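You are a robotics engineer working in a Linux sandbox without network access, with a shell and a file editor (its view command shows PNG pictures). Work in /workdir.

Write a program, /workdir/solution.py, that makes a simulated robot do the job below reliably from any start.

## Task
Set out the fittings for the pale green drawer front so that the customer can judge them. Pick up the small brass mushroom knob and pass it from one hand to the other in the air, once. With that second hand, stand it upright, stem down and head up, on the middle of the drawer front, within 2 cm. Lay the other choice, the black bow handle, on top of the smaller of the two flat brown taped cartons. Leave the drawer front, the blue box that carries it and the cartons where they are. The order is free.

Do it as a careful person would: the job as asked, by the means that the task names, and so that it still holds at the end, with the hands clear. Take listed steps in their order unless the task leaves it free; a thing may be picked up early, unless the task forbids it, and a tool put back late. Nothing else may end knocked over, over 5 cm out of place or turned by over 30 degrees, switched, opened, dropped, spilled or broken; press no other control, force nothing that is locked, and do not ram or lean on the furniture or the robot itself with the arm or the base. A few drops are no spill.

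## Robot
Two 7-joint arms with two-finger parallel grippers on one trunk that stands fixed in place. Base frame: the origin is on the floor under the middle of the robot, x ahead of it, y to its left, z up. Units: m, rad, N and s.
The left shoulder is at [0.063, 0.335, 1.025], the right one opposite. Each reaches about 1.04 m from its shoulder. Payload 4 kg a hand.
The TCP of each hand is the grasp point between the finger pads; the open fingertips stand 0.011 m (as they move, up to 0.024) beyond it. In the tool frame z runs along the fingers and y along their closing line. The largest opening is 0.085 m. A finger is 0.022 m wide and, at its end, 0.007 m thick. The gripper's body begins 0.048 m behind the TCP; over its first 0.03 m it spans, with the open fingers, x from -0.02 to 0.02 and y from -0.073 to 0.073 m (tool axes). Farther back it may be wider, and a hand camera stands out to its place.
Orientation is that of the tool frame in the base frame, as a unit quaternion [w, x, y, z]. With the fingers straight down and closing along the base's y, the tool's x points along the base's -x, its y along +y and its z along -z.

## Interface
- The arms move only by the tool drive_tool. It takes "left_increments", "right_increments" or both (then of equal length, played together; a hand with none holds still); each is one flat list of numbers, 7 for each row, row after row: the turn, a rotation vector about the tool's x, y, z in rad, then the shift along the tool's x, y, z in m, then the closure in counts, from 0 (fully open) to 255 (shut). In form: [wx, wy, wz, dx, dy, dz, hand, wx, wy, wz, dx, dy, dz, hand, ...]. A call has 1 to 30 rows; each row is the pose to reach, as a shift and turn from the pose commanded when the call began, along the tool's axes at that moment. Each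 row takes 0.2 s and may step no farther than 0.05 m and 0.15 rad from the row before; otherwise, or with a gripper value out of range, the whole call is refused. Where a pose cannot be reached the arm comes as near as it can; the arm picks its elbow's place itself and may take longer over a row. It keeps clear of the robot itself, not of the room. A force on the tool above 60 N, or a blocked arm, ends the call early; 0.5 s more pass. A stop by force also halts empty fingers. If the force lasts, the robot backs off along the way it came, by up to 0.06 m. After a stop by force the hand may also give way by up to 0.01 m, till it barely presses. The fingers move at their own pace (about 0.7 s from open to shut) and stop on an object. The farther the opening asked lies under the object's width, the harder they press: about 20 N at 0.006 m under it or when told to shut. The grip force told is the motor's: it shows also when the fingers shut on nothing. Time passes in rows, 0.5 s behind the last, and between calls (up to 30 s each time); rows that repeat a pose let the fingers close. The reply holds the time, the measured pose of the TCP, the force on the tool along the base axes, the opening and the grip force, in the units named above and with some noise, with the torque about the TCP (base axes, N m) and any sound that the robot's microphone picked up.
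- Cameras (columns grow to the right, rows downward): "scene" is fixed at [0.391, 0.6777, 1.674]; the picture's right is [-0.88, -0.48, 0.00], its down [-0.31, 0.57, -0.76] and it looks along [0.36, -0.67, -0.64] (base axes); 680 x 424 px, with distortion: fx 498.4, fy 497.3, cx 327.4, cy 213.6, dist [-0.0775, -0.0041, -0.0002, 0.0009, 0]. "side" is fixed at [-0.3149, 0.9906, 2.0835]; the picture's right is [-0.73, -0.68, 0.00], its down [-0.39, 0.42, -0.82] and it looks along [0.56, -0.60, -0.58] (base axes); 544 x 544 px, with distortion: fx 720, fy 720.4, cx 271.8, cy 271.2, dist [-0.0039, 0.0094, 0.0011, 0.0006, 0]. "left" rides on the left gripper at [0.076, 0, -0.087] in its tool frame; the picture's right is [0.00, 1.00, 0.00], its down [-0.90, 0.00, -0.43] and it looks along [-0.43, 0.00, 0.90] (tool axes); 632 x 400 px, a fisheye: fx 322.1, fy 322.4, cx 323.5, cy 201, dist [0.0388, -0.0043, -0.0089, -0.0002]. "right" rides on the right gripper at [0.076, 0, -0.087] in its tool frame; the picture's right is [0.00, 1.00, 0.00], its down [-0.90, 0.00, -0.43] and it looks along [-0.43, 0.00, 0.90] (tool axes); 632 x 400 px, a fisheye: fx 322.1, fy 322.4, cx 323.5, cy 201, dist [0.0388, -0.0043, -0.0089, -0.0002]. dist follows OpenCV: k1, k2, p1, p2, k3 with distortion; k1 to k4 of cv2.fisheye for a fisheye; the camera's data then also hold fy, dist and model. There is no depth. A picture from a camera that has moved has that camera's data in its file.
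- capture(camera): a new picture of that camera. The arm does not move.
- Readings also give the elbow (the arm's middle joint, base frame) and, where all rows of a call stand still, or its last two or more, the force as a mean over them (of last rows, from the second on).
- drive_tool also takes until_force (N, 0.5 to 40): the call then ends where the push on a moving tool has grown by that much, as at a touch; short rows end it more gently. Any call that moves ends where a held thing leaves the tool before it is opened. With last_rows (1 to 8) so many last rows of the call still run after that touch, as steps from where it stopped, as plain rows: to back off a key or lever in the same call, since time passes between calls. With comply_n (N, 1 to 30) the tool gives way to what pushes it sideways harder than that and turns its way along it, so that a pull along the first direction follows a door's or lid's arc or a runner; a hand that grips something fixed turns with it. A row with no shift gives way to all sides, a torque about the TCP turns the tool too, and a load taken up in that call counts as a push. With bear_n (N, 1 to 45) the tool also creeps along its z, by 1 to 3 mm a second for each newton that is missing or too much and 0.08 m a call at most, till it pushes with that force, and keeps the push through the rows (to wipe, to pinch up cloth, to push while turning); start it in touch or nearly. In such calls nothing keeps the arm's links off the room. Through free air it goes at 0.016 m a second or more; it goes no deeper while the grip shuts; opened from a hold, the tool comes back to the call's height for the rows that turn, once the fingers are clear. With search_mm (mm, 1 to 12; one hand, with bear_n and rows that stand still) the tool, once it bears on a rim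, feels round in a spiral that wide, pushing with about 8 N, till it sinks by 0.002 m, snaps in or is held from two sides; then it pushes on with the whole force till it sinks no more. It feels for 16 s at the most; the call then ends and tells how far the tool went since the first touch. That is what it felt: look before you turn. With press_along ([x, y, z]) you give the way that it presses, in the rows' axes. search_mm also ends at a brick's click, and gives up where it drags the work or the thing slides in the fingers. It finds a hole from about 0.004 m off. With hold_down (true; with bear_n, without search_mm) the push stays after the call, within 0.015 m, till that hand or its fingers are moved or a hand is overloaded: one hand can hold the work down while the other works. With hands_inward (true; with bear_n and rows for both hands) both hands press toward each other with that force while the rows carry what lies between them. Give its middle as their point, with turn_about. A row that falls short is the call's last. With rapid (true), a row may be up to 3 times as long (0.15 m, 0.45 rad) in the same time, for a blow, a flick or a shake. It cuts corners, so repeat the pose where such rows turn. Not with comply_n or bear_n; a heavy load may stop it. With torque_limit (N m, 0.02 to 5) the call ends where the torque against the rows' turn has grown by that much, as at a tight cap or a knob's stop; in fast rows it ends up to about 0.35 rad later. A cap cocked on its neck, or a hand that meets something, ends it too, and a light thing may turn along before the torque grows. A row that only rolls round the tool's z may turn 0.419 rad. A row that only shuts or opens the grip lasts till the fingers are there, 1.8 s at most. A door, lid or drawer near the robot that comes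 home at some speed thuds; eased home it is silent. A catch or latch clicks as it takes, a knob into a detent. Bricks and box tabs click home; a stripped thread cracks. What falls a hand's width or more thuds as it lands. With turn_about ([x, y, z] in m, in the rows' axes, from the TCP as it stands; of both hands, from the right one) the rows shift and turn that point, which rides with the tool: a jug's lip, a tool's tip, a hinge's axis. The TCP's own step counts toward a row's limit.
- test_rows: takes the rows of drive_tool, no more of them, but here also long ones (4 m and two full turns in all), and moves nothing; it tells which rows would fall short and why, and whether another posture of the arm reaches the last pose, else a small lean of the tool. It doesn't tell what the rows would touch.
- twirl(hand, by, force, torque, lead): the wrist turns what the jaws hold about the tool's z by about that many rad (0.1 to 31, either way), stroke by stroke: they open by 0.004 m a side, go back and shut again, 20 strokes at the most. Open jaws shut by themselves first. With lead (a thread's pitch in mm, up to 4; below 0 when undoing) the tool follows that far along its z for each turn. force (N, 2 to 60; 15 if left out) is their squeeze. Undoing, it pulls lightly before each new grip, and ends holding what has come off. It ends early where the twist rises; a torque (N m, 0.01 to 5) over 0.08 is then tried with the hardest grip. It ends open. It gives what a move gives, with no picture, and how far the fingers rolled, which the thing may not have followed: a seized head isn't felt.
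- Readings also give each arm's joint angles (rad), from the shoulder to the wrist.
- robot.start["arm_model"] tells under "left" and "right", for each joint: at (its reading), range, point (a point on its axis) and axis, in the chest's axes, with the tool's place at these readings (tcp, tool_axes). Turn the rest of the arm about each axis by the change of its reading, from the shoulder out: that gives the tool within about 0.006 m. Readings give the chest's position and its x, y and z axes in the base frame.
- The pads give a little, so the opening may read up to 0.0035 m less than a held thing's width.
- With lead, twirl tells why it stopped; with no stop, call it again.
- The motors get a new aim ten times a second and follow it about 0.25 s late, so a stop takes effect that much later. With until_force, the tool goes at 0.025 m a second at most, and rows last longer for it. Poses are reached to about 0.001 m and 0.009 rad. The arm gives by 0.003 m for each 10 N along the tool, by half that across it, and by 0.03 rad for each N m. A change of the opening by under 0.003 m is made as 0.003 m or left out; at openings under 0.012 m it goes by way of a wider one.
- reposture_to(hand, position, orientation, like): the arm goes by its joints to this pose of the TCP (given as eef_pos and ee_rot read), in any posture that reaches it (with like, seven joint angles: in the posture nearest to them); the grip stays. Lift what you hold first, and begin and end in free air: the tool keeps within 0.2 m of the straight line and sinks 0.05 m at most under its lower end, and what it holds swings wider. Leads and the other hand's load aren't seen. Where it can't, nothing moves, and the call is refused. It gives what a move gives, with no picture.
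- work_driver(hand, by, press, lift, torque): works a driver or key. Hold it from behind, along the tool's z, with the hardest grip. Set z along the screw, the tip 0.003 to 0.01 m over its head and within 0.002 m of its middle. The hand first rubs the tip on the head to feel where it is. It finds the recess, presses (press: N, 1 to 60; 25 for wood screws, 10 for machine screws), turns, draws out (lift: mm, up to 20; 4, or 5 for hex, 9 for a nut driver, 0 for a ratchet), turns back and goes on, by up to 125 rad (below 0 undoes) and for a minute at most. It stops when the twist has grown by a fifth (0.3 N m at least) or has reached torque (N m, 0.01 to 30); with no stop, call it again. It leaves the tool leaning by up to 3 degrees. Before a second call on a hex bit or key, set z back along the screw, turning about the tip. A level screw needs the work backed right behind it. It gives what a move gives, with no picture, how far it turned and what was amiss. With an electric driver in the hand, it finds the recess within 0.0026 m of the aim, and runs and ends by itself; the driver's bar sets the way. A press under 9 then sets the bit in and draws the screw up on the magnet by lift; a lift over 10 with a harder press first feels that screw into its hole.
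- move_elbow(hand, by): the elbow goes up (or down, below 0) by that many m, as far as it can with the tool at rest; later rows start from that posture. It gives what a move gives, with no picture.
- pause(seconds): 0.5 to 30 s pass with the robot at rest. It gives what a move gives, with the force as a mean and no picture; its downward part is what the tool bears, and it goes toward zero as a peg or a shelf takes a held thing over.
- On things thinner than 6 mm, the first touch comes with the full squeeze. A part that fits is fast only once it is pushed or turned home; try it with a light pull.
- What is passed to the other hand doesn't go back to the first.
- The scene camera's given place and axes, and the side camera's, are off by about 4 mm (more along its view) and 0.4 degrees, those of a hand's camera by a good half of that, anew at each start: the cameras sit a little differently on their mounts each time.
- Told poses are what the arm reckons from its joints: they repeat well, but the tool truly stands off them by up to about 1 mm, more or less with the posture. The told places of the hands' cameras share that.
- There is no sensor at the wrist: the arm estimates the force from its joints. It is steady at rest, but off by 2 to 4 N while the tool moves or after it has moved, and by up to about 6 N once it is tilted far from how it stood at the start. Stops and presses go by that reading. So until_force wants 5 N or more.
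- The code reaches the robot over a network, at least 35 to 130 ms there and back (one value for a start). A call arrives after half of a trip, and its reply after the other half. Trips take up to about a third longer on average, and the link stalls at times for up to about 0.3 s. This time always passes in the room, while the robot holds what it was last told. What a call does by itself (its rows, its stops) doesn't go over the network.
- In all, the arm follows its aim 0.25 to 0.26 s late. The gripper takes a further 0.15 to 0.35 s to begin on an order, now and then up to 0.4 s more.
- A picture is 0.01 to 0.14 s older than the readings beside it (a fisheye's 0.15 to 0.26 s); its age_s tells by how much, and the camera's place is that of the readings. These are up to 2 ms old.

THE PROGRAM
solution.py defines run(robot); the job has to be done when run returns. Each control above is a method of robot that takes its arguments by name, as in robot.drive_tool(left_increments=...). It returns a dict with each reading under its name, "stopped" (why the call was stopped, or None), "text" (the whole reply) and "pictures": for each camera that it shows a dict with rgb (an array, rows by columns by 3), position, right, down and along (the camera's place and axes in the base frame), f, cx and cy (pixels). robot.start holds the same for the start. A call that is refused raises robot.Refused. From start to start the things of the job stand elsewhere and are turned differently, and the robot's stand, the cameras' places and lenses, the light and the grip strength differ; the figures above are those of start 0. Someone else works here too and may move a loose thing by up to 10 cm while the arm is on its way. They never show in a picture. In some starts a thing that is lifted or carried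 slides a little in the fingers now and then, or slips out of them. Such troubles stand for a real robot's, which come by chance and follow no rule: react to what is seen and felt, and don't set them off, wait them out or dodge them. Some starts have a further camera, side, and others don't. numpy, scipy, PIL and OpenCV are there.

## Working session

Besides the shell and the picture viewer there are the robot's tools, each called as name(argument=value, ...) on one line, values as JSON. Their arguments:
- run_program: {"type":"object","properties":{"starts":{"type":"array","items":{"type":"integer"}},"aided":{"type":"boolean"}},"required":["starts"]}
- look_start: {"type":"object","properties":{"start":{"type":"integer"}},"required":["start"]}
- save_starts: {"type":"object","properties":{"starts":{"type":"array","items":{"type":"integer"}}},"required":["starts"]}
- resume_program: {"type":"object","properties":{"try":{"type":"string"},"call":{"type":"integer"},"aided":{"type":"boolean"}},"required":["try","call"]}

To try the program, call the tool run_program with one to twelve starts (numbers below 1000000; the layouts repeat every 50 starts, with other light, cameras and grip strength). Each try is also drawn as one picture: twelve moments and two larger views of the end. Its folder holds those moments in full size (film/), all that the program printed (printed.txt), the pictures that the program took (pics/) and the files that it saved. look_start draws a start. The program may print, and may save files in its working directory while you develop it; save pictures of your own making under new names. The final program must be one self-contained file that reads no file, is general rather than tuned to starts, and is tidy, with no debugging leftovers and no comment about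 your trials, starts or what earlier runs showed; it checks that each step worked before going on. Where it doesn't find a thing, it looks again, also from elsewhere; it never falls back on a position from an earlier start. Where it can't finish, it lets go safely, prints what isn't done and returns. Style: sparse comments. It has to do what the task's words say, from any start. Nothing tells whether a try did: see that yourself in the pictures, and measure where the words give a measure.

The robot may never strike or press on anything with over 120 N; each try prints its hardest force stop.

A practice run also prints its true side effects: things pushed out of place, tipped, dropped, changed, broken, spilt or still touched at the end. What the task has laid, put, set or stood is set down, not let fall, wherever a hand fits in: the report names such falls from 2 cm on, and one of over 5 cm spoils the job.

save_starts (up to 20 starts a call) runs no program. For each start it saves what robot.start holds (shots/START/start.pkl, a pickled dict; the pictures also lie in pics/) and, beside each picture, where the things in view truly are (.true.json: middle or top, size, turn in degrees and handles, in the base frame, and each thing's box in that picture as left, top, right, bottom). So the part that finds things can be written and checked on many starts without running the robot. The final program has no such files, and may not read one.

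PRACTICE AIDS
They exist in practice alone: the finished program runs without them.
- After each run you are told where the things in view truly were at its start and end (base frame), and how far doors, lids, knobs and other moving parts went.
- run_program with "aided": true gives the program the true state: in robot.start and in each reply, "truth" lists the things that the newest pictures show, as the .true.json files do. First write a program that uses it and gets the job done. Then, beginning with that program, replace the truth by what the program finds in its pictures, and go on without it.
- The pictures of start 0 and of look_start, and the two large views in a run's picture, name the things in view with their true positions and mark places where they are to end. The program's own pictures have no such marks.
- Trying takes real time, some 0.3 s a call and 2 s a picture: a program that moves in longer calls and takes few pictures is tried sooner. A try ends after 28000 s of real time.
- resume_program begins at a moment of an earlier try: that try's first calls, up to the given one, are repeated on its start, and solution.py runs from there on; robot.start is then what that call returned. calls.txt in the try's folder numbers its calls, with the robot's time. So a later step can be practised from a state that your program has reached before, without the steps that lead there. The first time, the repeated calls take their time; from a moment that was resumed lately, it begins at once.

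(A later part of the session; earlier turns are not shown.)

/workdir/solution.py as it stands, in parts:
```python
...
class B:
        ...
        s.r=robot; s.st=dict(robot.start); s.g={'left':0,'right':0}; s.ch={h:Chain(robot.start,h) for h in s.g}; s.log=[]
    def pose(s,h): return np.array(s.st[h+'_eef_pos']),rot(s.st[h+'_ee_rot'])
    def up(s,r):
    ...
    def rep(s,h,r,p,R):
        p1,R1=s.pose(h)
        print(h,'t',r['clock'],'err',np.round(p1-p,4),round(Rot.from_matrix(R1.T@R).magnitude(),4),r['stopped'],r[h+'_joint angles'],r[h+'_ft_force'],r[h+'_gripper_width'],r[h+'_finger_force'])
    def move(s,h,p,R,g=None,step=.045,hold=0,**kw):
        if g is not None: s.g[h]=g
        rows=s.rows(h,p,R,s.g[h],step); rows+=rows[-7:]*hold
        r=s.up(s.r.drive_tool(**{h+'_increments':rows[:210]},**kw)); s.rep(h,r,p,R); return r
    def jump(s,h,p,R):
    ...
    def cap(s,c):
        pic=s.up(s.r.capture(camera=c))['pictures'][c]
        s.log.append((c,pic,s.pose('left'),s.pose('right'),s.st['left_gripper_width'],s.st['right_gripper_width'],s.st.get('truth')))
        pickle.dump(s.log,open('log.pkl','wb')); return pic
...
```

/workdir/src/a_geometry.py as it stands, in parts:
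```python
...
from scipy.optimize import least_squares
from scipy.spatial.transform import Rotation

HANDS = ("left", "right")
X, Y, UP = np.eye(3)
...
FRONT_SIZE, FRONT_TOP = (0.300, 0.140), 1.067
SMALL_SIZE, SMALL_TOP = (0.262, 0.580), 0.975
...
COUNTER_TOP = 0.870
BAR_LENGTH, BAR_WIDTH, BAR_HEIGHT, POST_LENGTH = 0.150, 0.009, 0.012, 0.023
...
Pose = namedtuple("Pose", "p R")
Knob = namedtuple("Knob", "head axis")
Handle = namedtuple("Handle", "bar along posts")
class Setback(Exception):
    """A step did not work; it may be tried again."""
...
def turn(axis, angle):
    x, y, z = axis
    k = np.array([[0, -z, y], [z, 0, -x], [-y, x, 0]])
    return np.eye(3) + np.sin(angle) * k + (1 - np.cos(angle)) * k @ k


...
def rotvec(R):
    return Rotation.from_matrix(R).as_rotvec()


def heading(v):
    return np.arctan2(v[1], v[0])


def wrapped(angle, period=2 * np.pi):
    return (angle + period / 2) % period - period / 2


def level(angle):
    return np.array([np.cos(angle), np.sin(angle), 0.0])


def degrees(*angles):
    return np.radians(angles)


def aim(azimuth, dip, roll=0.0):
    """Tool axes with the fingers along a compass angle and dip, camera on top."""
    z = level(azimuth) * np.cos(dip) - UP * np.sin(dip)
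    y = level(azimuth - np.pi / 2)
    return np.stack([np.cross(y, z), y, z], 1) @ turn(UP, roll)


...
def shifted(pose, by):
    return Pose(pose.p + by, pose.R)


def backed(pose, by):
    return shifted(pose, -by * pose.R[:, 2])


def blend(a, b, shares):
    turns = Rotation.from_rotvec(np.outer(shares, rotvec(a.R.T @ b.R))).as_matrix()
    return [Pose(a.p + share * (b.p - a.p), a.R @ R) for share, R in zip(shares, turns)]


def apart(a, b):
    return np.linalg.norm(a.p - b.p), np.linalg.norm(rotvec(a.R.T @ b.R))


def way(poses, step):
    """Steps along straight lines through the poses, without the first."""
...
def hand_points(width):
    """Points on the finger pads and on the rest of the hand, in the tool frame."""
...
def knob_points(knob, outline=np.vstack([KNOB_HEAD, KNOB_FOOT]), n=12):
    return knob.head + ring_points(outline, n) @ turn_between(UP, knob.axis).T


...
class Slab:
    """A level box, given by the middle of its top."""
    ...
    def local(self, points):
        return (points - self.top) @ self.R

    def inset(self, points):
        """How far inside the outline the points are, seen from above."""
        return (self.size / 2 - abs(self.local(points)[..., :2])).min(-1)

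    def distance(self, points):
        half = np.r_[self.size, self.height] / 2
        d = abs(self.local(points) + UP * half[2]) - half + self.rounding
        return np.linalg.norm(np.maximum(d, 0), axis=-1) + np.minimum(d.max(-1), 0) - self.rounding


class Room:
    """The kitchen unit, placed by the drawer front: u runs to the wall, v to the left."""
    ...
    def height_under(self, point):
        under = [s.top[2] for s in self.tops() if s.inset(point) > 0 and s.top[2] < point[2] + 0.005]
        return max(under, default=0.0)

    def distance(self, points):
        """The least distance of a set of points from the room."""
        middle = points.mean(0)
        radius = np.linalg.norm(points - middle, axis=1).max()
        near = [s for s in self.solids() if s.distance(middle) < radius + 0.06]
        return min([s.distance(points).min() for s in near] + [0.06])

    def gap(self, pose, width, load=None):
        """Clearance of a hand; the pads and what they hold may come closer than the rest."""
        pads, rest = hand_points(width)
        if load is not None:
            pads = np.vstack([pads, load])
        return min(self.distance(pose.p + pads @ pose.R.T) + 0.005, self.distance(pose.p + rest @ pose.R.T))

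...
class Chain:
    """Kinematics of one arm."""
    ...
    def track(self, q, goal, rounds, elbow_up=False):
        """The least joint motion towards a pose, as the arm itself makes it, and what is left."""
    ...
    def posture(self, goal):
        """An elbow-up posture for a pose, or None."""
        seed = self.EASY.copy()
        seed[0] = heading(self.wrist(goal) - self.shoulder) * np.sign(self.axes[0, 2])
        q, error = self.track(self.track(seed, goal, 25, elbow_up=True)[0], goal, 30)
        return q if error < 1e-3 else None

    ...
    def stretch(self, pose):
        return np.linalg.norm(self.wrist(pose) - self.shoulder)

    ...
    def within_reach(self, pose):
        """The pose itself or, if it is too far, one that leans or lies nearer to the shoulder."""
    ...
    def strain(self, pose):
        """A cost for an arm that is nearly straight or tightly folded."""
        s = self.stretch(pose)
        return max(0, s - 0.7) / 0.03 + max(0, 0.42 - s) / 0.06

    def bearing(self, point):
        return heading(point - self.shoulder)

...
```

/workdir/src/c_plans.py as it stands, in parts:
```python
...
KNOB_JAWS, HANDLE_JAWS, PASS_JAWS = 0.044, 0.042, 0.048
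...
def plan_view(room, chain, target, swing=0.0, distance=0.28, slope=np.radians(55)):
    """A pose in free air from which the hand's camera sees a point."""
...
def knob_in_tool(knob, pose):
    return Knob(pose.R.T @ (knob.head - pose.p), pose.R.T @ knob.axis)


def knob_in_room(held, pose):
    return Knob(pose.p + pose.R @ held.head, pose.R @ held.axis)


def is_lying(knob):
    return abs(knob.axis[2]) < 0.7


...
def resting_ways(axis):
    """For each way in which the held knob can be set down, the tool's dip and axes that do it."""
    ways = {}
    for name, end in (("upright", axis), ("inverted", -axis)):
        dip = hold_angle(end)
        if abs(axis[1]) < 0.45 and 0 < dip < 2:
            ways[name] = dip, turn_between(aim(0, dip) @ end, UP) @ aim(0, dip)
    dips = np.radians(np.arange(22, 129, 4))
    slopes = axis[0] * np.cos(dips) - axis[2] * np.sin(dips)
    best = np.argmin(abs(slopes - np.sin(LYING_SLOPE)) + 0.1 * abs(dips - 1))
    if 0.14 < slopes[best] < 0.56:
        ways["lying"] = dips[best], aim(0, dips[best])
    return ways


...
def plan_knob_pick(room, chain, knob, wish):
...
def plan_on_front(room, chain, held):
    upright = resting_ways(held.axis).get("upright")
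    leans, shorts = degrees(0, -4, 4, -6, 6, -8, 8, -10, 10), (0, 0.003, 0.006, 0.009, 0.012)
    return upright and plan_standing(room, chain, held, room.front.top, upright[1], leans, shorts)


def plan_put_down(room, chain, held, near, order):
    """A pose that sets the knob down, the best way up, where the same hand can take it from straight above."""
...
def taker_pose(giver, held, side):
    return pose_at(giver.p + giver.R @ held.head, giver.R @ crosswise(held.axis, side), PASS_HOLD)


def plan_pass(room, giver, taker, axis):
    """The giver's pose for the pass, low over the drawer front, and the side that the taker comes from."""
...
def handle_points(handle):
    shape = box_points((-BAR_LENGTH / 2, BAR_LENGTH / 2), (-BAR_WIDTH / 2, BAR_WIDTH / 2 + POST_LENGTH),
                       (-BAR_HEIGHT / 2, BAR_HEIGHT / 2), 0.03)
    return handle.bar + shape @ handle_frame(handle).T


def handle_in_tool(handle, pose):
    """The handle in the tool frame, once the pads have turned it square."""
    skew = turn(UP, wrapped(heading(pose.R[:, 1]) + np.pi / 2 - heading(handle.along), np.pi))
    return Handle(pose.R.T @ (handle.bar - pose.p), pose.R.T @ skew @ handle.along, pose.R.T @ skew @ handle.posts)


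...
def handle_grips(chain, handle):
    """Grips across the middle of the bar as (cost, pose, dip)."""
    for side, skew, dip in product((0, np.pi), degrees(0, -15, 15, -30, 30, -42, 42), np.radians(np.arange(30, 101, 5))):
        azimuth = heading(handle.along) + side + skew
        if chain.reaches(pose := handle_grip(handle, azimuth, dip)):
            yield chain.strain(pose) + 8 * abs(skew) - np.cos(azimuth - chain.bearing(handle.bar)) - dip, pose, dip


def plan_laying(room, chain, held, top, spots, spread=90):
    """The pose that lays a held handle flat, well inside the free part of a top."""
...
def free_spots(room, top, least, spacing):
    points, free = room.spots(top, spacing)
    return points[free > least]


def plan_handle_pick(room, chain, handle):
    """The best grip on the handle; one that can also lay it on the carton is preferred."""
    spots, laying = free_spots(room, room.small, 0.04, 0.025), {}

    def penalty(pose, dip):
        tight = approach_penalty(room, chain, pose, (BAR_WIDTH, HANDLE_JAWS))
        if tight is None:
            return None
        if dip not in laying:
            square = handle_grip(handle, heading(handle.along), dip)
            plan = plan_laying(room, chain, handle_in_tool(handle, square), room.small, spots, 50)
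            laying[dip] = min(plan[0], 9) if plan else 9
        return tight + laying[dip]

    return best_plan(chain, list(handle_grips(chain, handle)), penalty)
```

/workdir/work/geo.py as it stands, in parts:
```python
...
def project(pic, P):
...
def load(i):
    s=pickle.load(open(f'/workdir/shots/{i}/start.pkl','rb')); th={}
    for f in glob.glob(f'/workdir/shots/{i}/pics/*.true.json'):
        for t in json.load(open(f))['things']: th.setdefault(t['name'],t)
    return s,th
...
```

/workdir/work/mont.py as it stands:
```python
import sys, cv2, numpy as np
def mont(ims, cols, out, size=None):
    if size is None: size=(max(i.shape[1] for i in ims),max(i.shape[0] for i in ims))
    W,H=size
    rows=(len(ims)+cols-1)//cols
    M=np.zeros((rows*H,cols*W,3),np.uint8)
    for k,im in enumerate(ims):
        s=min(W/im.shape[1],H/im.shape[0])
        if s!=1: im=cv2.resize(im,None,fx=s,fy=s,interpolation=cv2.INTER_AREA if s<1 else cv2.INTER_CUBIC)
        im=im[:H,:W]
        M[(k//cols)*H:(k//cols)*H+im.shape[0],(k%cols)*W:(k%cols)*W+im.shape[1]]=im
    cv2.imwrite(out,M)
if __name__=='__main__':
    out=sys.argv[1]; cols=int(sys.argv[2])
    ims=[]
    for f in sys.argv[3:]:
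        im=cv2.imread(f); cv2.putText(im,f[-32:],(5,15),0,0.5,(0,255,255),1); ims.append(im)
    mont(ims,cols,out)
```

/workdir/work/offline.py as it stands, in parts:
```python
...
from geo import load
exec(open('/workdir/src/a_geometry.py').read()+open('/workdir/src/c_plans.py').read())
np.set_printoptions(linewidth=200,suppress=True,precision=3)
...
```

```bash
cd /workdir && python3 - <<'E'
s=open('src/c_plans.py').read()
s=s.replace("leans, shorts = degrees(0, -4, 4, -6, 6, -8, 8, -10, 10), (0, 0.003, 0.006, 0.009, 0.012)","leans, shorts = degrees(0, -3, -6, -9, 2, 4, 5, 6, 7, 8, 9), (0, 0.003, 0.006, 0.009, 0.012, 0.04, 0.07)")
s=s.replace("8 * abs(skew) - np.cos(azimuth - chain.bearing(handle.bar)) - dip","8 * abs(skew) - 2 * np.cos(azimuth - chain.bearing(handle.bar)) - dip")
s+='''

def footprint(thing):
    """A box round a loose thing, to keep the hands off it."""
    if isinstance(thing, Knob):
        return Slab(thing.head + 0.016 * UP, 0, (0.042, 0.042), 0.036)
    middle = thing.bar + thing.posts * POST_LENGTH / 2
    return Slab(middle + 0.008 * UP, heading(thing.along), (BAR_LENGTH, BAR_WIDTH + POST_LENGTH), 0.02)
'''
open('src/c_plans.py','w').write(s)
s=open('src/a_geometry.py').read()
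s=s.replace("max(0, 0.42 - s) / 0.06","max(0, 0.45 - s) / 0.045")
open('src/a_geometry.py','w').write(s)
E
cat > src/d_arms.py <<'E'


# Motion

OPENINGS = (0.0, 0.0084, 0.018, 0.0319, 0.042, 0.0519, 0.0693, 0.0853)
CLOSURES = (255, 230, 200, 160, 130, 100, 50, 0)


class Arm:
    """One arm with its hand: what it was told, what it reads and what it holds."""

    def __init__(self, robot, hand):
        self.robot, self.hand, self.chain = robot, hand, Chain(robot.start, hand)
        self.other, self.load, self.closure = None, None, 0
        self.read(robot.start)
        self.goal = self.pose

    def read(self, reply):
        w, x, y, z = reply[self.hand + "_ee_rot"]
        self.pose = Pose(np.array(reply[self.hand + "_eef_pos"]), Rotation.from_quat([x, y, z, w]).as_matrix())
        self.joints = np.array(reply[self.hand + "_joint angles"])
        self.width = reply[self.hand + "_gripper_width"]

    def holds(self):
        return self.closure == 255 and self.width > 0.004

    def drive(self, poses, **options):
        """Plays one row for each pose; tells why the arm stopped early, if it did."""
        for first in range(0, len(poses), 30):
            part, (p, R) = poses[first:first + 30], self.goal
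            rows = [float(x) for pose in part for x in (*rotvec(R.T @ pose.R), *(R.T @ (pose.p - p)), self.closure)]
            reply = self.robot.drive_tool(**{self.hand + "_increments": rows}, **options)
            self.read(reply)
            self.goal = self.pose if reply["stopped"] else part[-1]
            if reply["stopped"]:
                return reply["stopped"]
        distance, angle = apart(self.goal, self.pose)
        if distance > 0.012 or angle > 0.07:
            self.goal = self.pose
            return "the arm fell short"
        return None

    def follow(self, poses, **options):
        if reason := self.drive(poses + poses[-1:], **options):
            raise Setback(f"{self.hand} hand: {reason}")

    def line(self, pose, step=0.02, **options):
        self.follow([self.chain.within_reach(p) for p in way([self.goal, pose], step)], **options)

    def touch(self, pose, force, step=0.002):
        """Creeps to a pose, or till something is in the way; tells how far off it ended."""
        self.drive(way([self.goal, pose], step) + [pose], until_force=force)
        return apart(self.goal, pose)[0]

    def jaws(self, width):
        self.closure = int(round(np.interp(width, OPENINGS, CLOSURES)))
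        self.load = None
        self.drive([self.goal])
        if width and abs(self.width - width) > 0.004:
            self.drive([self.goal] * 3)

    def grip(self, least, most):
        self.jaws(0)
        self.drive([self.goal] * 2)
        return least < self.width < most

    def span(self):
        return round(float(np.clip(self.width, 0.002, 0.085)), 3)

    def body(self, pose, joints):
        """Points on the hand and the arm, and how thick it is round them."""
        hand, links = pose.p + hand_points(self.span())[1][::5] @ pose.R.T, self.chain.links(joints)
        return np.vstack([hand, links]), np.r_[np.full(len(hand), 0.005), np.full(len(links), 0.048)]

    def is_free(self, room, path):
        """Whether hand, load and arm keep off the room and the other arm along a path."""
        start, goal = self.goal, path[-1]
        ends = [(end, room.gap(end, self.span(), self.load) - 0.002) for end in (start, goal)]
        for pose in path[len(path) // 2::-1] + path[len(path) // 2:]:
            margin = min([0.017] + [gap + 0.12 * apart(pose, end)[0] for end, gap in ends])
            if self.chain.stretch(pose) < 0.29 or room.gap(pose, self.span(), self.load) < margin:
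                return False
        points, thickness = self.other.body(self.other.goal, self.other.joints)
        joints, between_arms = self.joints, []
        for pose in [start] + path:
            joints, error = self.chain.track(joints, pose, 6)
            if error > 0.004 or room.distance(self.chain.links(joints), 0.08) < 0.062:
                return False
            own, own_thickness = self.body(pose, joints)
            between_arms.append((cdist(own, points) - thickness - own_thickness[:, None]).min())
        return min(between_arms) > min(0.03, between_arms[0] - 0.003, between_arms[-1] - 0.003)

    def routes(self, room, goal):
        """Lists of corner poses that lead to the goal: the short ones first and, with a load, the low ones."""
        start, found = self.goal, []
        shares = ((0, 1), (0.3, 0.7), (0.5, 0.5), (0, 0.6), (0.4, 1))
        for rise, share, back, early in product((0, 0.02, 0.045, 0.08, 0.13, 0.2), shares, (0, 0.1, 0.2), (False, True)):
            corners = []
            for pose, turned in zip(blend(start, goal, share), blend(start, goal, (0.6, 1) if early else share)):
                p = pose.p - back * level(self.chain.bearing(pose.p))
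                corners.append(Pose(np.array([p[0], p[1], max(start.p[2], goal.p[2]) + rise]), turned.R))
            found.append([start, *corners, goal])

        def cost(corners):
            points = np.vstack([np.linspace(a.p, b.p, 5) for a, b in zip(corners, corners[1:])])
            falls = 0 if self.load is None else np.array([min(p[2] - room.height_under(p), 0.3) for p in points[1:]])
            turning = sum(apart(a, b)[1] for a, b in zip(corners, corners[1:]))
            return (np.linalg.norm(np.diff(points, axis=0), axis=1) * (1 + 12 * falls)).sum() + 0.02 * turning

        return sorted([[start, goal]] + found, key=cost)

    def route(self, room, goal):
        for corners in self.routes(room, goal)[:120]:
            corners = [self.chain.within_reach(c) for c in corners]
            path = [self.chain.within_reach(p) for p in way(corners, 0.03 if self.load is None else 0.018)]
            if self.is_free(room, path):
                return path
        return None

    def travel(self, room, goal):
        if max(apart(self.goal, goal)) < 0.001:
            return
        path = self.route(room, goal)
        if path is None:
            self.rest(room)
            path = self.route(room, goal)
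        if path is None:
            raise Setback(f"{self.hand} hand: no free way")
        self.follow(path)

    def rest_pose(self, yaw):
        azimuth = yaw + np.sign(self.chain.shoulder[1]) * 0.15
        return Pose(self.chain.shoulder + 0.38 * level(azimuth) + 0.25 * UP, aim(azimuth, np.radians(48)))

    def unwind(self, pose):
        """Goes through free air to a pose, into an elbow-up posture."""
        x, y, z, w = Rotation.from_matrix(pose.R).as_quat().tolist()
        reply = self.robot.reposture_to(hand=self.hand, position=pose.p.tolist(), orientation=[w, x, y, z],
                                        like=self.chain.posture(pose).tolist())
        self.read(reply)
        self.goal = self.pose
        if reply["stopped"]:
            raise Setback(f"{self.hand} hand: {reply['stopped']}")

    def rest(self, room):
        pose = self.rest_pose(room.small.yaw)
        if max(apart(self.goal, pose)) > 0.02:
            path = self.route(room, pose)
            if path is None:
                self.line(backed(self.goal, 0.05), 0.01)
                self.line(shifted(self.goal, max(0.0, FRONT_TOP + 0.15 - self.goal.p[2]) * UP))
            else:
                self.follow(path)
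        twist = abs(wrapped(self.joints - self.chain.posture(pose))).max()
        if twist > 0.6 or max(apart(self.goal, pose)) > 0.02:
            self.unwind(pose)
E
cat > src/e_job.py <<'E'


# The job


class Job:
    def __init__(self, robot):
        self.robot = robot
        self.arms = left, right = [Arm(robot, hand) for hand in HANDS]
        left.other, right.other = right, left
        self.eyes = Eyes(robot.start)
        self.room = None
        self.last_seen = {}
        self.giver, self.passed, self.held = None, False, None

    def look(self, arm):
        picture = self.robot.capture(camera=arm.hand)["pictures"][arm.hand]
        return self.eyes.hand_view(picture, arm.hand, arm.pose, arm.width)

    def fixed_views(self):
        for camera in self.eyes.fixed:
            yield View(self.robot.capture(camera=camera)["pictures"][camera])

    def look_at(self, arm, target, **wishes):
        pose = plan_view(self.room, arm.chain, target, **wishes)
        if pose is None:
            raise Setback(f"{arm.hand} hand: no place to look from")
        self.go(arm, pose)
        return self.look(arm)

    def go(self, arm, pose):
        """Travels to a pose; an idle other arm makes way first."""
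        if not arm.other.holds():
            arm.other.rest(self.room)
        arm.travel(self.room, pose)

    def nearer_arm(self, point):
        return min(self.arms, key=lambda arm: np.linalg.norm(point - arm.chain.shoulder))

    def survey(self):
        """Finds the drawer front and the cartons."""
        for arm in self.arms:
            arm.unwind(arm.rest_pose(0))
        self.room = find_room([*self.fixed_views(), *map(self.look, self.arms)])
        if self.room is None:
            raise Setback("the drawer front was not found")
        for arm in self.arms:
            arm.rest(self.room)

    def search(self, name, spot):
        """Looks for a thing where it was last seen and then everywhere it may have gone."""
        room = self.room
        self.room.loose.pop(name, None)

        def views():
            if name in self.last_seen:
                yield self.look_at(self.nearer_arm(self.last_seen[name]), self.last_seen[name])
            yield from map(self.look, self.arms)
            yield from self.fixed_views()

        for view in views():
            if thing := spot(view, room):
                self.note(name, thing)
                return thing
        raise Setback(f"the {name} was not found")

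    def note(self, name, thing):
        self.last_seen[name] = thing[0]
        self.room.loose[name] = footprint(thing)

    def close_in(self, arm, name, thing, pose, jaws, measure):
        """Brings the open fingers round a thing, looking on the way; gives the thing as last seen."""
        self.go(arm, arm.chain.within_reach(backed(pose, 0.07))) if arm.width < jaws else None
        arm.jaws(jaws)
        self.go(arm, arm.chain.within_reach(backed(pose, 0.07)))
        del self.room.loose[name]
        for back in (0.03, 0.0, None):
            seen = measure(self.look(arm), self.room, thing)
            if seen is None and back is None:
                break
            if seen is None:
                raise Setback(f"the {name} is not where it was")
            self.last_seen[name] = seen[0]
            shift, twist = displacement(thing, seen)
            if np.linalg.norm(shift) > 0.015 or abs(twist) > 0.2:
                raise Setback(f"the {name} has moved")
            spin = turn(UP, twist)
            pose, thing = Pose(seen[0] + spin @ (pose.p - thing[0]), spin @ pose.R), seen
            if back:
                arm.line(backed(pose, back), 0.01)
            elif back == 0 or np.linalg.norm(shift) > 0.001:
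                if arm.touch(pose, 12, 0.004) > 0.004:
                    raise Setback(f"the fingers met something on the way to the {name}")
        return thing

    def release(self, arm, jaws):
        arm.jaws(jaws)
        arm.line(backed(arm.goal, 0.03), 0.006)
        arm.line(backed(arm.goal, 0.04), 0.015)

    def back_off(self):
        """After a setback, empty hands open and leave what they are close to."""
        for arm in self.arms:
            if not arm.holds():
                if arm.width < KNOB_JAWS - 0.004:
                    arm.jaws(KNOB_JAWS)
                if self.room and self.room.gap(arm.goal, arm.span()) < 0.04:
                    arm.drive([arm.chain.within_reach(p) for p in way([arm.goal, backed(arm.goal, 0.06)], 0.01)])

    def persist(self, step, tries):
        for _ in range(tries):
            try:
                if step():
                    return True
            except (Setback, self.robot.Refused) as setback:
                print("Setback:", setback)
                self.back_off()
        return False

    # The handle

    def handle_is_laid(self, handle):
        points = handle_points(handle)
        return abs(points[:, 2].min() - SMALL_TOP) < 0.006 and self.room.small.inset(points).min() > 0

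    def handle_step(self):
        arm = next((arm for arm in self.arms if arm.holds()), None)
        if arm is None:
            handle = self.search("handle", spot_handle)
            if self.handle_is_laid(handle):
                return True
            arm = self.pick_handle(handle)
        self.lay_handle(arm)
        return False

    def pick_handle(self, handle):
        room, near = self.room, self.nearer_arm(handle.bar)
        del room.loose["handle"]
        for arm in (near, near.other):
            if plan := plan_handle_pick(room, arm.chain, handle):
                break
        else:
            raise Setback("the handle is out of reach")
        self.note("handle", handle)
        handle = self.close_in(arm, "handle", handle, plan[1], HANDLE_JAWS, fit_handle)
        if not arm.grip(0.005, 0.016):
            arm.jaws(HANDLE_JAWS)
            raise Setback("the grip on the handle failed")
        self.held = handle_in_tool(handle, arm.pose)
        arm.load = handle_points(self.held)
        arm.line(shifted(arm.goal, 0.025 * UP), 0.006)
        return arm

    def lay_handle(self, arm):
        room = self.room
        plan = plan_laying(room, arm.chain, self.held, room.small, free_spots(room, room.small, 0.03, 0.015))
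        plan = plan or plan_laying(room, arm.chain, self.held, room.counter, handy_spots(room, arm.chain), 10)
        if plan is None:
            raise Setback("no place for the handle is within reach")
        try:
            self.go(arm, arm.chain.within_reach(shifted(plan[1], 0.025 * UP)))
            arm.line(shifted(plan[1], 0.008 * UP), 0.006)
            arm.touch(shifted(plan[1], -0.0005 * UP), 6)
        finally:
            self.last_seen["handle"] = self.below(arm)
        self.release(arm, 0.03)

    def below(self, arm):
        point = arm.pose.p + 0.015 * arm.pose.R[:, 2]
        return np.r_[point[:2], max(self.room.height_under(point), COUNTER_TOP) + 0.01]

    # The knob

    def knob_stands(self, knob):
        offset = self.room.front.local(knob.head)
        return knob.axis[2] > 0.95 and abs(offset[2] - 0.02) < 0.008 and np.linalg.norm(offset[:2]) < 0.017

    def knob_step(self):
        arm = self.giver and (self.giver.other if self.passed else self.giver)
        if arm is None or not arm.holds():
            knob = self.search("knob", spot_knob)
            if self.passed and self.knob_stands(knob):
                return True
            arm = self.pick_knob(arm, knob)
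        try:
            self.check_hold(arm)
            if not self.passed and abs(self.held.axis[2]) > 0.996:
                self.pass_knob()
            elif self.passed and (pose := plan_on_front(self.room, arm.chain, self.held)):
                self.set_down(arm, pose)
            else:
                order = ("upright", "lying", "inverted") if self.passed else ("upright", "inverted", "lying")
                pose = plan_put_down(self.room, arm.chain, self.held, arm.pose.p, order)
                if pose is None:
                    raise Setback("no place for the knob is within reach")
                self.set_down(arm, pose)
        except Setback:
            self.last_seen["knob"] = self.below(self.giver.other if self.passed else self.giver)
            raise
        return False

    def pick_knob(self, arm, knob):
        room = self.room
        if arm is None:
            arm = self.giver = self.nearer_arm(knob.head)
        del room.loose["knob"]
        plan = plan_knob_pick(room, arm.chain, knob, taker_wish if self.passed else giver_wish)
        if plan is None:
            raise Setback("the knob is out of reach")
        self.note("knob", knob)
        knob = self.close_in(arm, "knob", knob, plan[1], KNOB_JAWS, fit_knob)
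        if not arm.grip(0.022 if is_lying(knob) else 0.027, 0.036):
            arm.jaws(KNOB_JAWS)
            raise Setback("the grip on the knob failed")
        self.held = knob_in_tool(knob, arm.pose)
        arm.load = knob_points(self.held)
        arm.line(shifted(arm.goal, 0.015 * UP), 0.004)
        return arm

    def check_hold(self, arm):
        """Measures how the knob sits in the fingers now."""
        if not arm.holds():
            raise Setback("the knob has slipped out")
        self.held = fit_held_knob(self.look(arm), self.held) or self.held
        arm.load = knob_points(self.held)

    def set_down(self, arm, pose):
        planned = self.held
        self.go(arm, arm.chain.within_reach(shifted(pose, 0.015 * UP)))
        self.check_hold(arm)
        if np.linalg.norm(planned.head - self.held.head) > 0.003 or planned.axis @ self.held.axis < 0.996:
            return
        pose = shifted(pose, pose.R @ (planned.head - self.held.head))
        arm.line(shifted(pose, 0.005 * UP), 0.004)
        arm.touch(pose, 6)
        self.last_seen["knob"] = knob_in_room(self.held, arm.pose).head
        self.release(arm, KNOB_JAWS)

    def pass_knob(self):
        giver, taker, room = self.giver, self.giver.other, self.room
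        plan = plan_pass(room, giver.chain, taker.chain, UP * np.sign(self.held.axis[2]))
        if plan is None:
            raise Setback("the hands can't meet")
        pose, side = plan
        taker.jaws(PASS_JAWS)
        self.go(giver, pose)
        taker.travel(room, backed(taker_pose(giver.pose, self.held, side), 0.09))
        self.check_hold(giver)
        if abs(self.held.axis[2]) < 0.996:
            return
        meeting = taker_pose(giver.pose, self.held, side)
        taker.line(backed(meeting, 0.035), 0.012)
        self.look(taker)
        if taker.touch(meeting, 8, 0.004) > 0.003 or not taker.grip(0.028, 0.034):
            self.release(taker, PASS_JAWS)
            raise Setback("the second hand did not get hold of the knob")
        self.look(taker)
        self.held = knob_in_tool(knob_in_room(self.held, giver.pose), taker.pose)
        taker.load, self.passed = knob_points(self.held), True
        self.release(giver, 0.04)
        giver.rest(room)

    def finish(self):
        for arm in self.arms:
            arm.rest(self.room)


def run(robot):
    job = Job(robot)
    job.survey()
    print("handle", job.persist(job.handle_step, 10))
    print("knob", job.persist(job.knob_step, 25))
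    job.finish()
E
python3 - <<'E'
s=open('/workdir/src/a_geometry.py').read()
s=s.replace('''    def distance(self, points):
        """The least distance of a set of points from the room."""''','''    def distance(self, points, most=0.06):
        """The least distance of a set of points from the room."""''').replace("< radius + 0.06]","< radius + most]").replace("for s in near] + [0.06])","for s in near] + [most])")
s=s.replace("from scipy.spatial.transform","from scipy.spatial.distance import cdist\nfrom scipy.spatial.transform")
open('/workdir/src/a_geometry.py','w').write(s)
s=open('/workdir/src/c_plans.py').read()
s=s.replace('''def plan_handle_pick''','''def handy_spots(room, chain):
    """Spots on the counter where the arm can take the handle at any slant."""
    spots = free_spots(room, room.counter, 0.09, 0.03)
    return spots[np.argsort(abs(np.linalg.norm((spots - chain.shoulder)[:, :2], axis=1) - 0.66))[:25]]


def plan_handle_pick''')
s+='''

def displacement(old, new):
    """The shift and the turn about the vertical between two sightings of a thing."""
    if isinstance(old, Handle):
        return new.bar - old.bar, wrapped(heading(new.along) - heading(old.along), np.pi)
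    if abs(new.axis[2] - old.axis[2]) > 0.3:
        return new.head - old.head, np.pi
    return new.head - old.head, wrapped(heading(new.axis) - heading(old.axis)) if is_lying(old) else 0.0
'''
open('/workdir/src/c_plans.py','w').write(s)
E
cat > work/truth_eyes.py <<'E'


# DEV: truth-based eyes
TRUTH = {}
class View:
    def __init__(self, picture, pose=None, width=None):
        self.truth = dict(TRUTH); self.pose = pose
class Eyes:
    def __init__(self, start): self.fixed = [c for c in start["pictures"] if c not in HANDS]
    def hand_view(self, picture, hand, pose, width): return View(picture, pose, width)
def find_room(views):
    t = ALL["drawer front"]; return Room(t["centre"], np.radians(t["yaw"]))
def spot_knob(view, room):
    t = view.truth.get("brass knob")
    if not t: return None
    if t["tilt"] > 170: return Knob(np.array(t["centre"]) - .007 * UP, -UP)
    if t["tilt"] > 10: print("DEV lying", t); return None
    return Knob(np.array(t["centre"]) + .007 * UP, UP)
def fit_knob(view, room, guess): return spot_knob(view, room)
def fit_held_knob(view, held):
    t = view.truth.get("brass knob")
    if t:
        c = view.pose.R.T @ (np.array(t["centre"]) - view.pose.p)
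        print("   DEV held", (1e3 * (c + .007 * held.axis)).round(1), "believed", (1e3 * held.head).round(1), "tilt", t["tilt"], "believed", round(np.degrees(np.arccos(np.clip((view.pose.R @ held.axis)[2], -1, 1))), 1))
    return None
def spot_handle(view, room):
    t = view.truth.get("bow handle")
    if not t: return None
    a = level(np.radians(t["yaw"])); n = np.cross(UP, a) * HSIGN
    return Handle(np.array(t["centre"]) - .0115 * n, a, n)
HSIGN = 1
def fit_handle(view, room, guess): return spot_handle(view, room)
E
cat > work/devlog.py <<'E'


# DEV: logging
import pickle as _pickle, time as _time, traceback as _tb, sys as _sys
ALL = {}
class _Spy:
    def __init__(s, robot):
        s.r = robot; s.start = robot.start; s.Refused = robot.Refused; s.state = dict(robot.start); s.log = []; s.n = 0; s.t = _time.process_time()
        s.took(robot.start)
    def took(s, r):
        if "truth" in r and "pictures" in r and r["pictures"]:
            if "TRUTH" in globals(): TRUTH.clear(); TRUTH.update({t["name"]: t for t in r["truth"]})
            ALL.update({t["name"]: t for t in r["truth"]})
    def __getattr__(s, name):
        def call(**kw):
            cpu = _time.process_time() - s.t
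            try: r = getattr(s.r, name)(**kw)
            finally: s.t = _time.process_time()
            s.n += 1; s.took(r); s.state.update({k: v for k, v in r.items() if k != "pictures"})
            who = "<".join(f.name for f in _tb.extract_stack()[::-1][1:7] if f.name not in ("drive", "follow", "persist", "run", "_run", "<genexpr>", "views", "<module>"))
            if name == "capture":
                keep = {k: v for k, v in s.state.items() if k.endswith(("_eef_pos", "_ee_rot", "_gripper_width", "joint angles"))}
                s.log.append(dict(keep, n=s.n, camera=kw["camera"], who=who, truth=r.get("truth")))
                _pickle.dump(s.log, open("log.pkl", "wb"))
                print(s.n, "capture", kw["camera"], who, "cpu %.1f" % cpu if cpu > .5 else "")
            else:
                h = kw.get("hand") or ("left" if "left_increments" in kw else "right")
                rows = len(kw.get(h + "_increments", [])) // 7
                odd = [k for k in r if "reach" in k or "sound" in k or "heard" in k]
                print(s.n, "t%.0f" % r["clock"], h[0].upper(), who, rows, np.round(r[h + "_eef_pos"], 3).tolist(), "q", np.round(r[h + "_joint angles"], 1).tolist(), "w%.1f" % (1e3 * r[h + "_gripper_width"]), "F", r[h + "_ft_force"], r["stopped"] or "", [(k, r[k]) for k in odd] or "", "cpu %.1f" % cpu if cpu > .5 else "")
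            return r
        return call
_run = run
def run(robot): _run(_Spy(robot))
E
cat > work/build.sh <<'E'
#!/bin/bash
cd /workdir
case $1 in
 truth) cat src/a_geometry.py src/c_plans.py src/d_arms.py src/e_job.py work/truth_eyes.py work/devlog.py > solution.py;;
 dev) cat src/a_geometry.py src/b_vision.py src/c_plans.py src/d_arms.py src/e_job.py $2 work/devlog.py > solution.py;;
 *) cat src/a_geometry.py src/b_vision.py src/c_plans.py src/d_arms.py src/e_job.py > solution.py;;
esac
python3 -c "import ast;ast.parse(open('solution.py').read())" && wc -l solution.py
E
chmod +x work/build.sh; work/build.sh truth
python3 - <<'E'
import sys; sys.path.insert(0,'/workdir/work')
from geo import *
from mont import mont
ims=[]
for i in (0,2,7,8):
    s,th=load(i); t=th['bow handle']; pic=s['pictures']['right']; a=np.radians(t['yaw']); n=np.array([-np.sin(a),np.cos(a),0])
    c=np.array(t['centre']); uv=project(pic,np.array([c,c+.04*n])); im=pic['rgb'][...,::-1].copy()
    cv2.arrowedLine(im,tuple(uv[0].astype(int)),tuple(uv[1].astype(int)),(0,0,255),1); ims.append(im)
mont(ims,2,'/workdir/work/m1.png')
E
```

```text
1143 solution.py
```

View /workdir/work/m1.png

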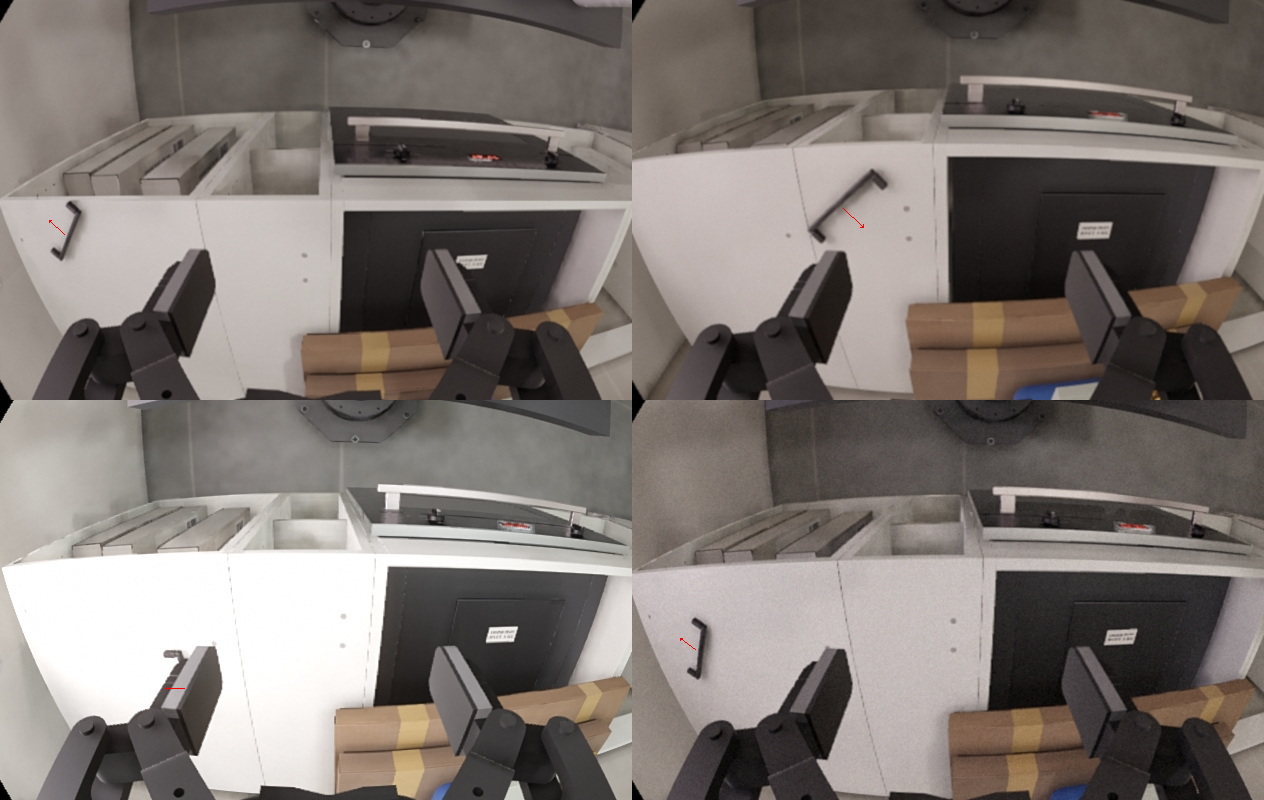

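run_program(starts=[0], aided=true)

```text
start 0: the program crashed; ended at 320 s after 145 calls; force stops 0; side effects: front knob tipped; picture: runs/009_start0/film.png
truly, at the start (base frame, m): brass knob middle [0.975, 0.231, 0.988], turned -159.0 degrees; drawer front middle [0.87, 0.08, 1.058], turned 0.0 degrees; bow handle middle [0.521, -0.641, 0.876], turned 137.0 degrees; runner kit carton middle [0.908, 0.097, 0.947], turned -90.0 degrees
truly, at the end (base frame, m): brass knob middle [0.587, -0.223, 0.883], turned 126.0 degrees; drawer front middle [0.87, 0.08, 1.058], turned 0.0 degrees; bow handle middle [0.912, -0.105, 0.981], turned -164.0 degrees; runner kit carton middle [0.908, 0.097, 0.947], turned -90.0 degrees; oven temperature dial middle [0.426, -0.018, 0.721], turned to 0.0 degrees (shut 0.0, open 270.0); lunch box middle [0.89, 0.08, 0.996], turned -90.0 degrees; lunch box lid middle [0.887, 0.08, 1.042], turned to -0.0 degrees (shut 0.0, open 105.0)
truly, parts that move: lunch box lid turns from 0 (shut) to 105 (open) degrees: -0 at the start, -0 to -0 on the way, -0 at the end; oven mode dial turns from 0 (shut) to 120 (open) degrees: 0 at the start, 0 to 0 on the way, 0 at the end; hood filter flap turns from 0 (shut) to 70 (open) degrees: 0 at the start, 0 to 0 on the way, 0 at the end; oven temperature dial turns from 0 (shut) to 270 (open) degrees: 0 at the start, 0 to 0 on the way, 0 at the end
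hand out of reach, approached as far as the arm can', 'row 1 (row 1: joint 6 at its end (1 is at the shoulder); short by 0.007 m and 0.0 rad)')] cpu 5.2
Setback: right hand: the arm fell short
142 t307 R line<rest<travel<go 6 [0.624, -0.264, 0.979] q [-0.1, 1.1, -0.5, 0.4, 0.0, 2.0, -0.7] w43.5 F [-0.9, -1.1, 0.8]  [('right hand out of reach, approached as far as the arm can', 'row 1 (row 1: joint 6 at its end (1 is at the shoulder); short by 0.007 m and 0.0 rad)')] cpu 5.0
Setback: right hand: the arm fell short
143 t312 R line<rest<travel<go 6 [0.624, -0.265, 0.982] q [-0.1, 1.1, -0.5, 0.4, 0.0, 2.1, -0.7] w43.5 F [-1.8, -0.9, 1.5]  [('right hand out of reach, approached as far as the arm can', 'row 1 (row 1: joint 6 at its end (1 is at the shoulder); short by 0.007 m and 0.0 rad)')] cpu 4.7
Setback: right hand: the arm fell short
144 t317 R line<rest<travel<go 6 [0.625, -0.266, 0.983] q [-0.1, 1.1, -0.5, 0.4, 0.0, 2.1, -0.7] w43.5 F [-1.7, -1.7, 1.7]  [('right hand out of reach, approached as far as the arm can', 'row 1 (row 1: joint 6 at its end (1 is at the shoulder); short by 0.007 m and 0.0 rad)')] cpu 4.5
Setback: right hand: the arm fell short
knob False
145 t320 R line<rest<finish 6 [0.624, -0.267, 0.987] q [-0.1, 1.1, -0.5, 0.4, 0.0, 2.1, -0.7] w43.5 F [-2.3, -0.6, 1.2]  [('right hand out of reach, approached as far as the arm can', 'row 1 (row 1: joint 6 at its end (1 is at the shoulder); short by 0.007 m and 0.0 rad)')] cpu 2.3
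Traceback (most recent call last):
  File "solution.py", line 1143, in run
    def run(robot): _run(_Spy(robot))
                    ~~~~^^^^^^^^^^^^^
  File "solution.py", line 1077, in run
    job.finish()
    ~~~~~~~~~~^^
  File "solution.py", line 1069, in finish
    arm.rest(self.room)
    ~~~~~~~~^^^^^^^^^^^
  File "solution.py", line 798, in rest
    self.line(backed(self.goal, 0.05), 0.01)
    ~~~~~~~~~^^^^^^^^^^^^^^^^^^^^^^^^^^^^^^^
  File "solution.py", line 696, in line
    self.follow([self.chain.within_reach(p) for p in way([self.goal, pose], step)], **options)
    ~~~~~~~~~~~^^^^^^^^^^^^^^^^^^^^^^^^^^^^^^^^^^^^^^^^^^^^^^^^^^^^^^^^^^^^^^^^^^^^^^^^^^^^^^^
  File "solution.py", line 693, in follow
    raise Setback(f"{self.hand} hand: {reason}")
<run_path>.Setback: right hand: the arm fell short
```

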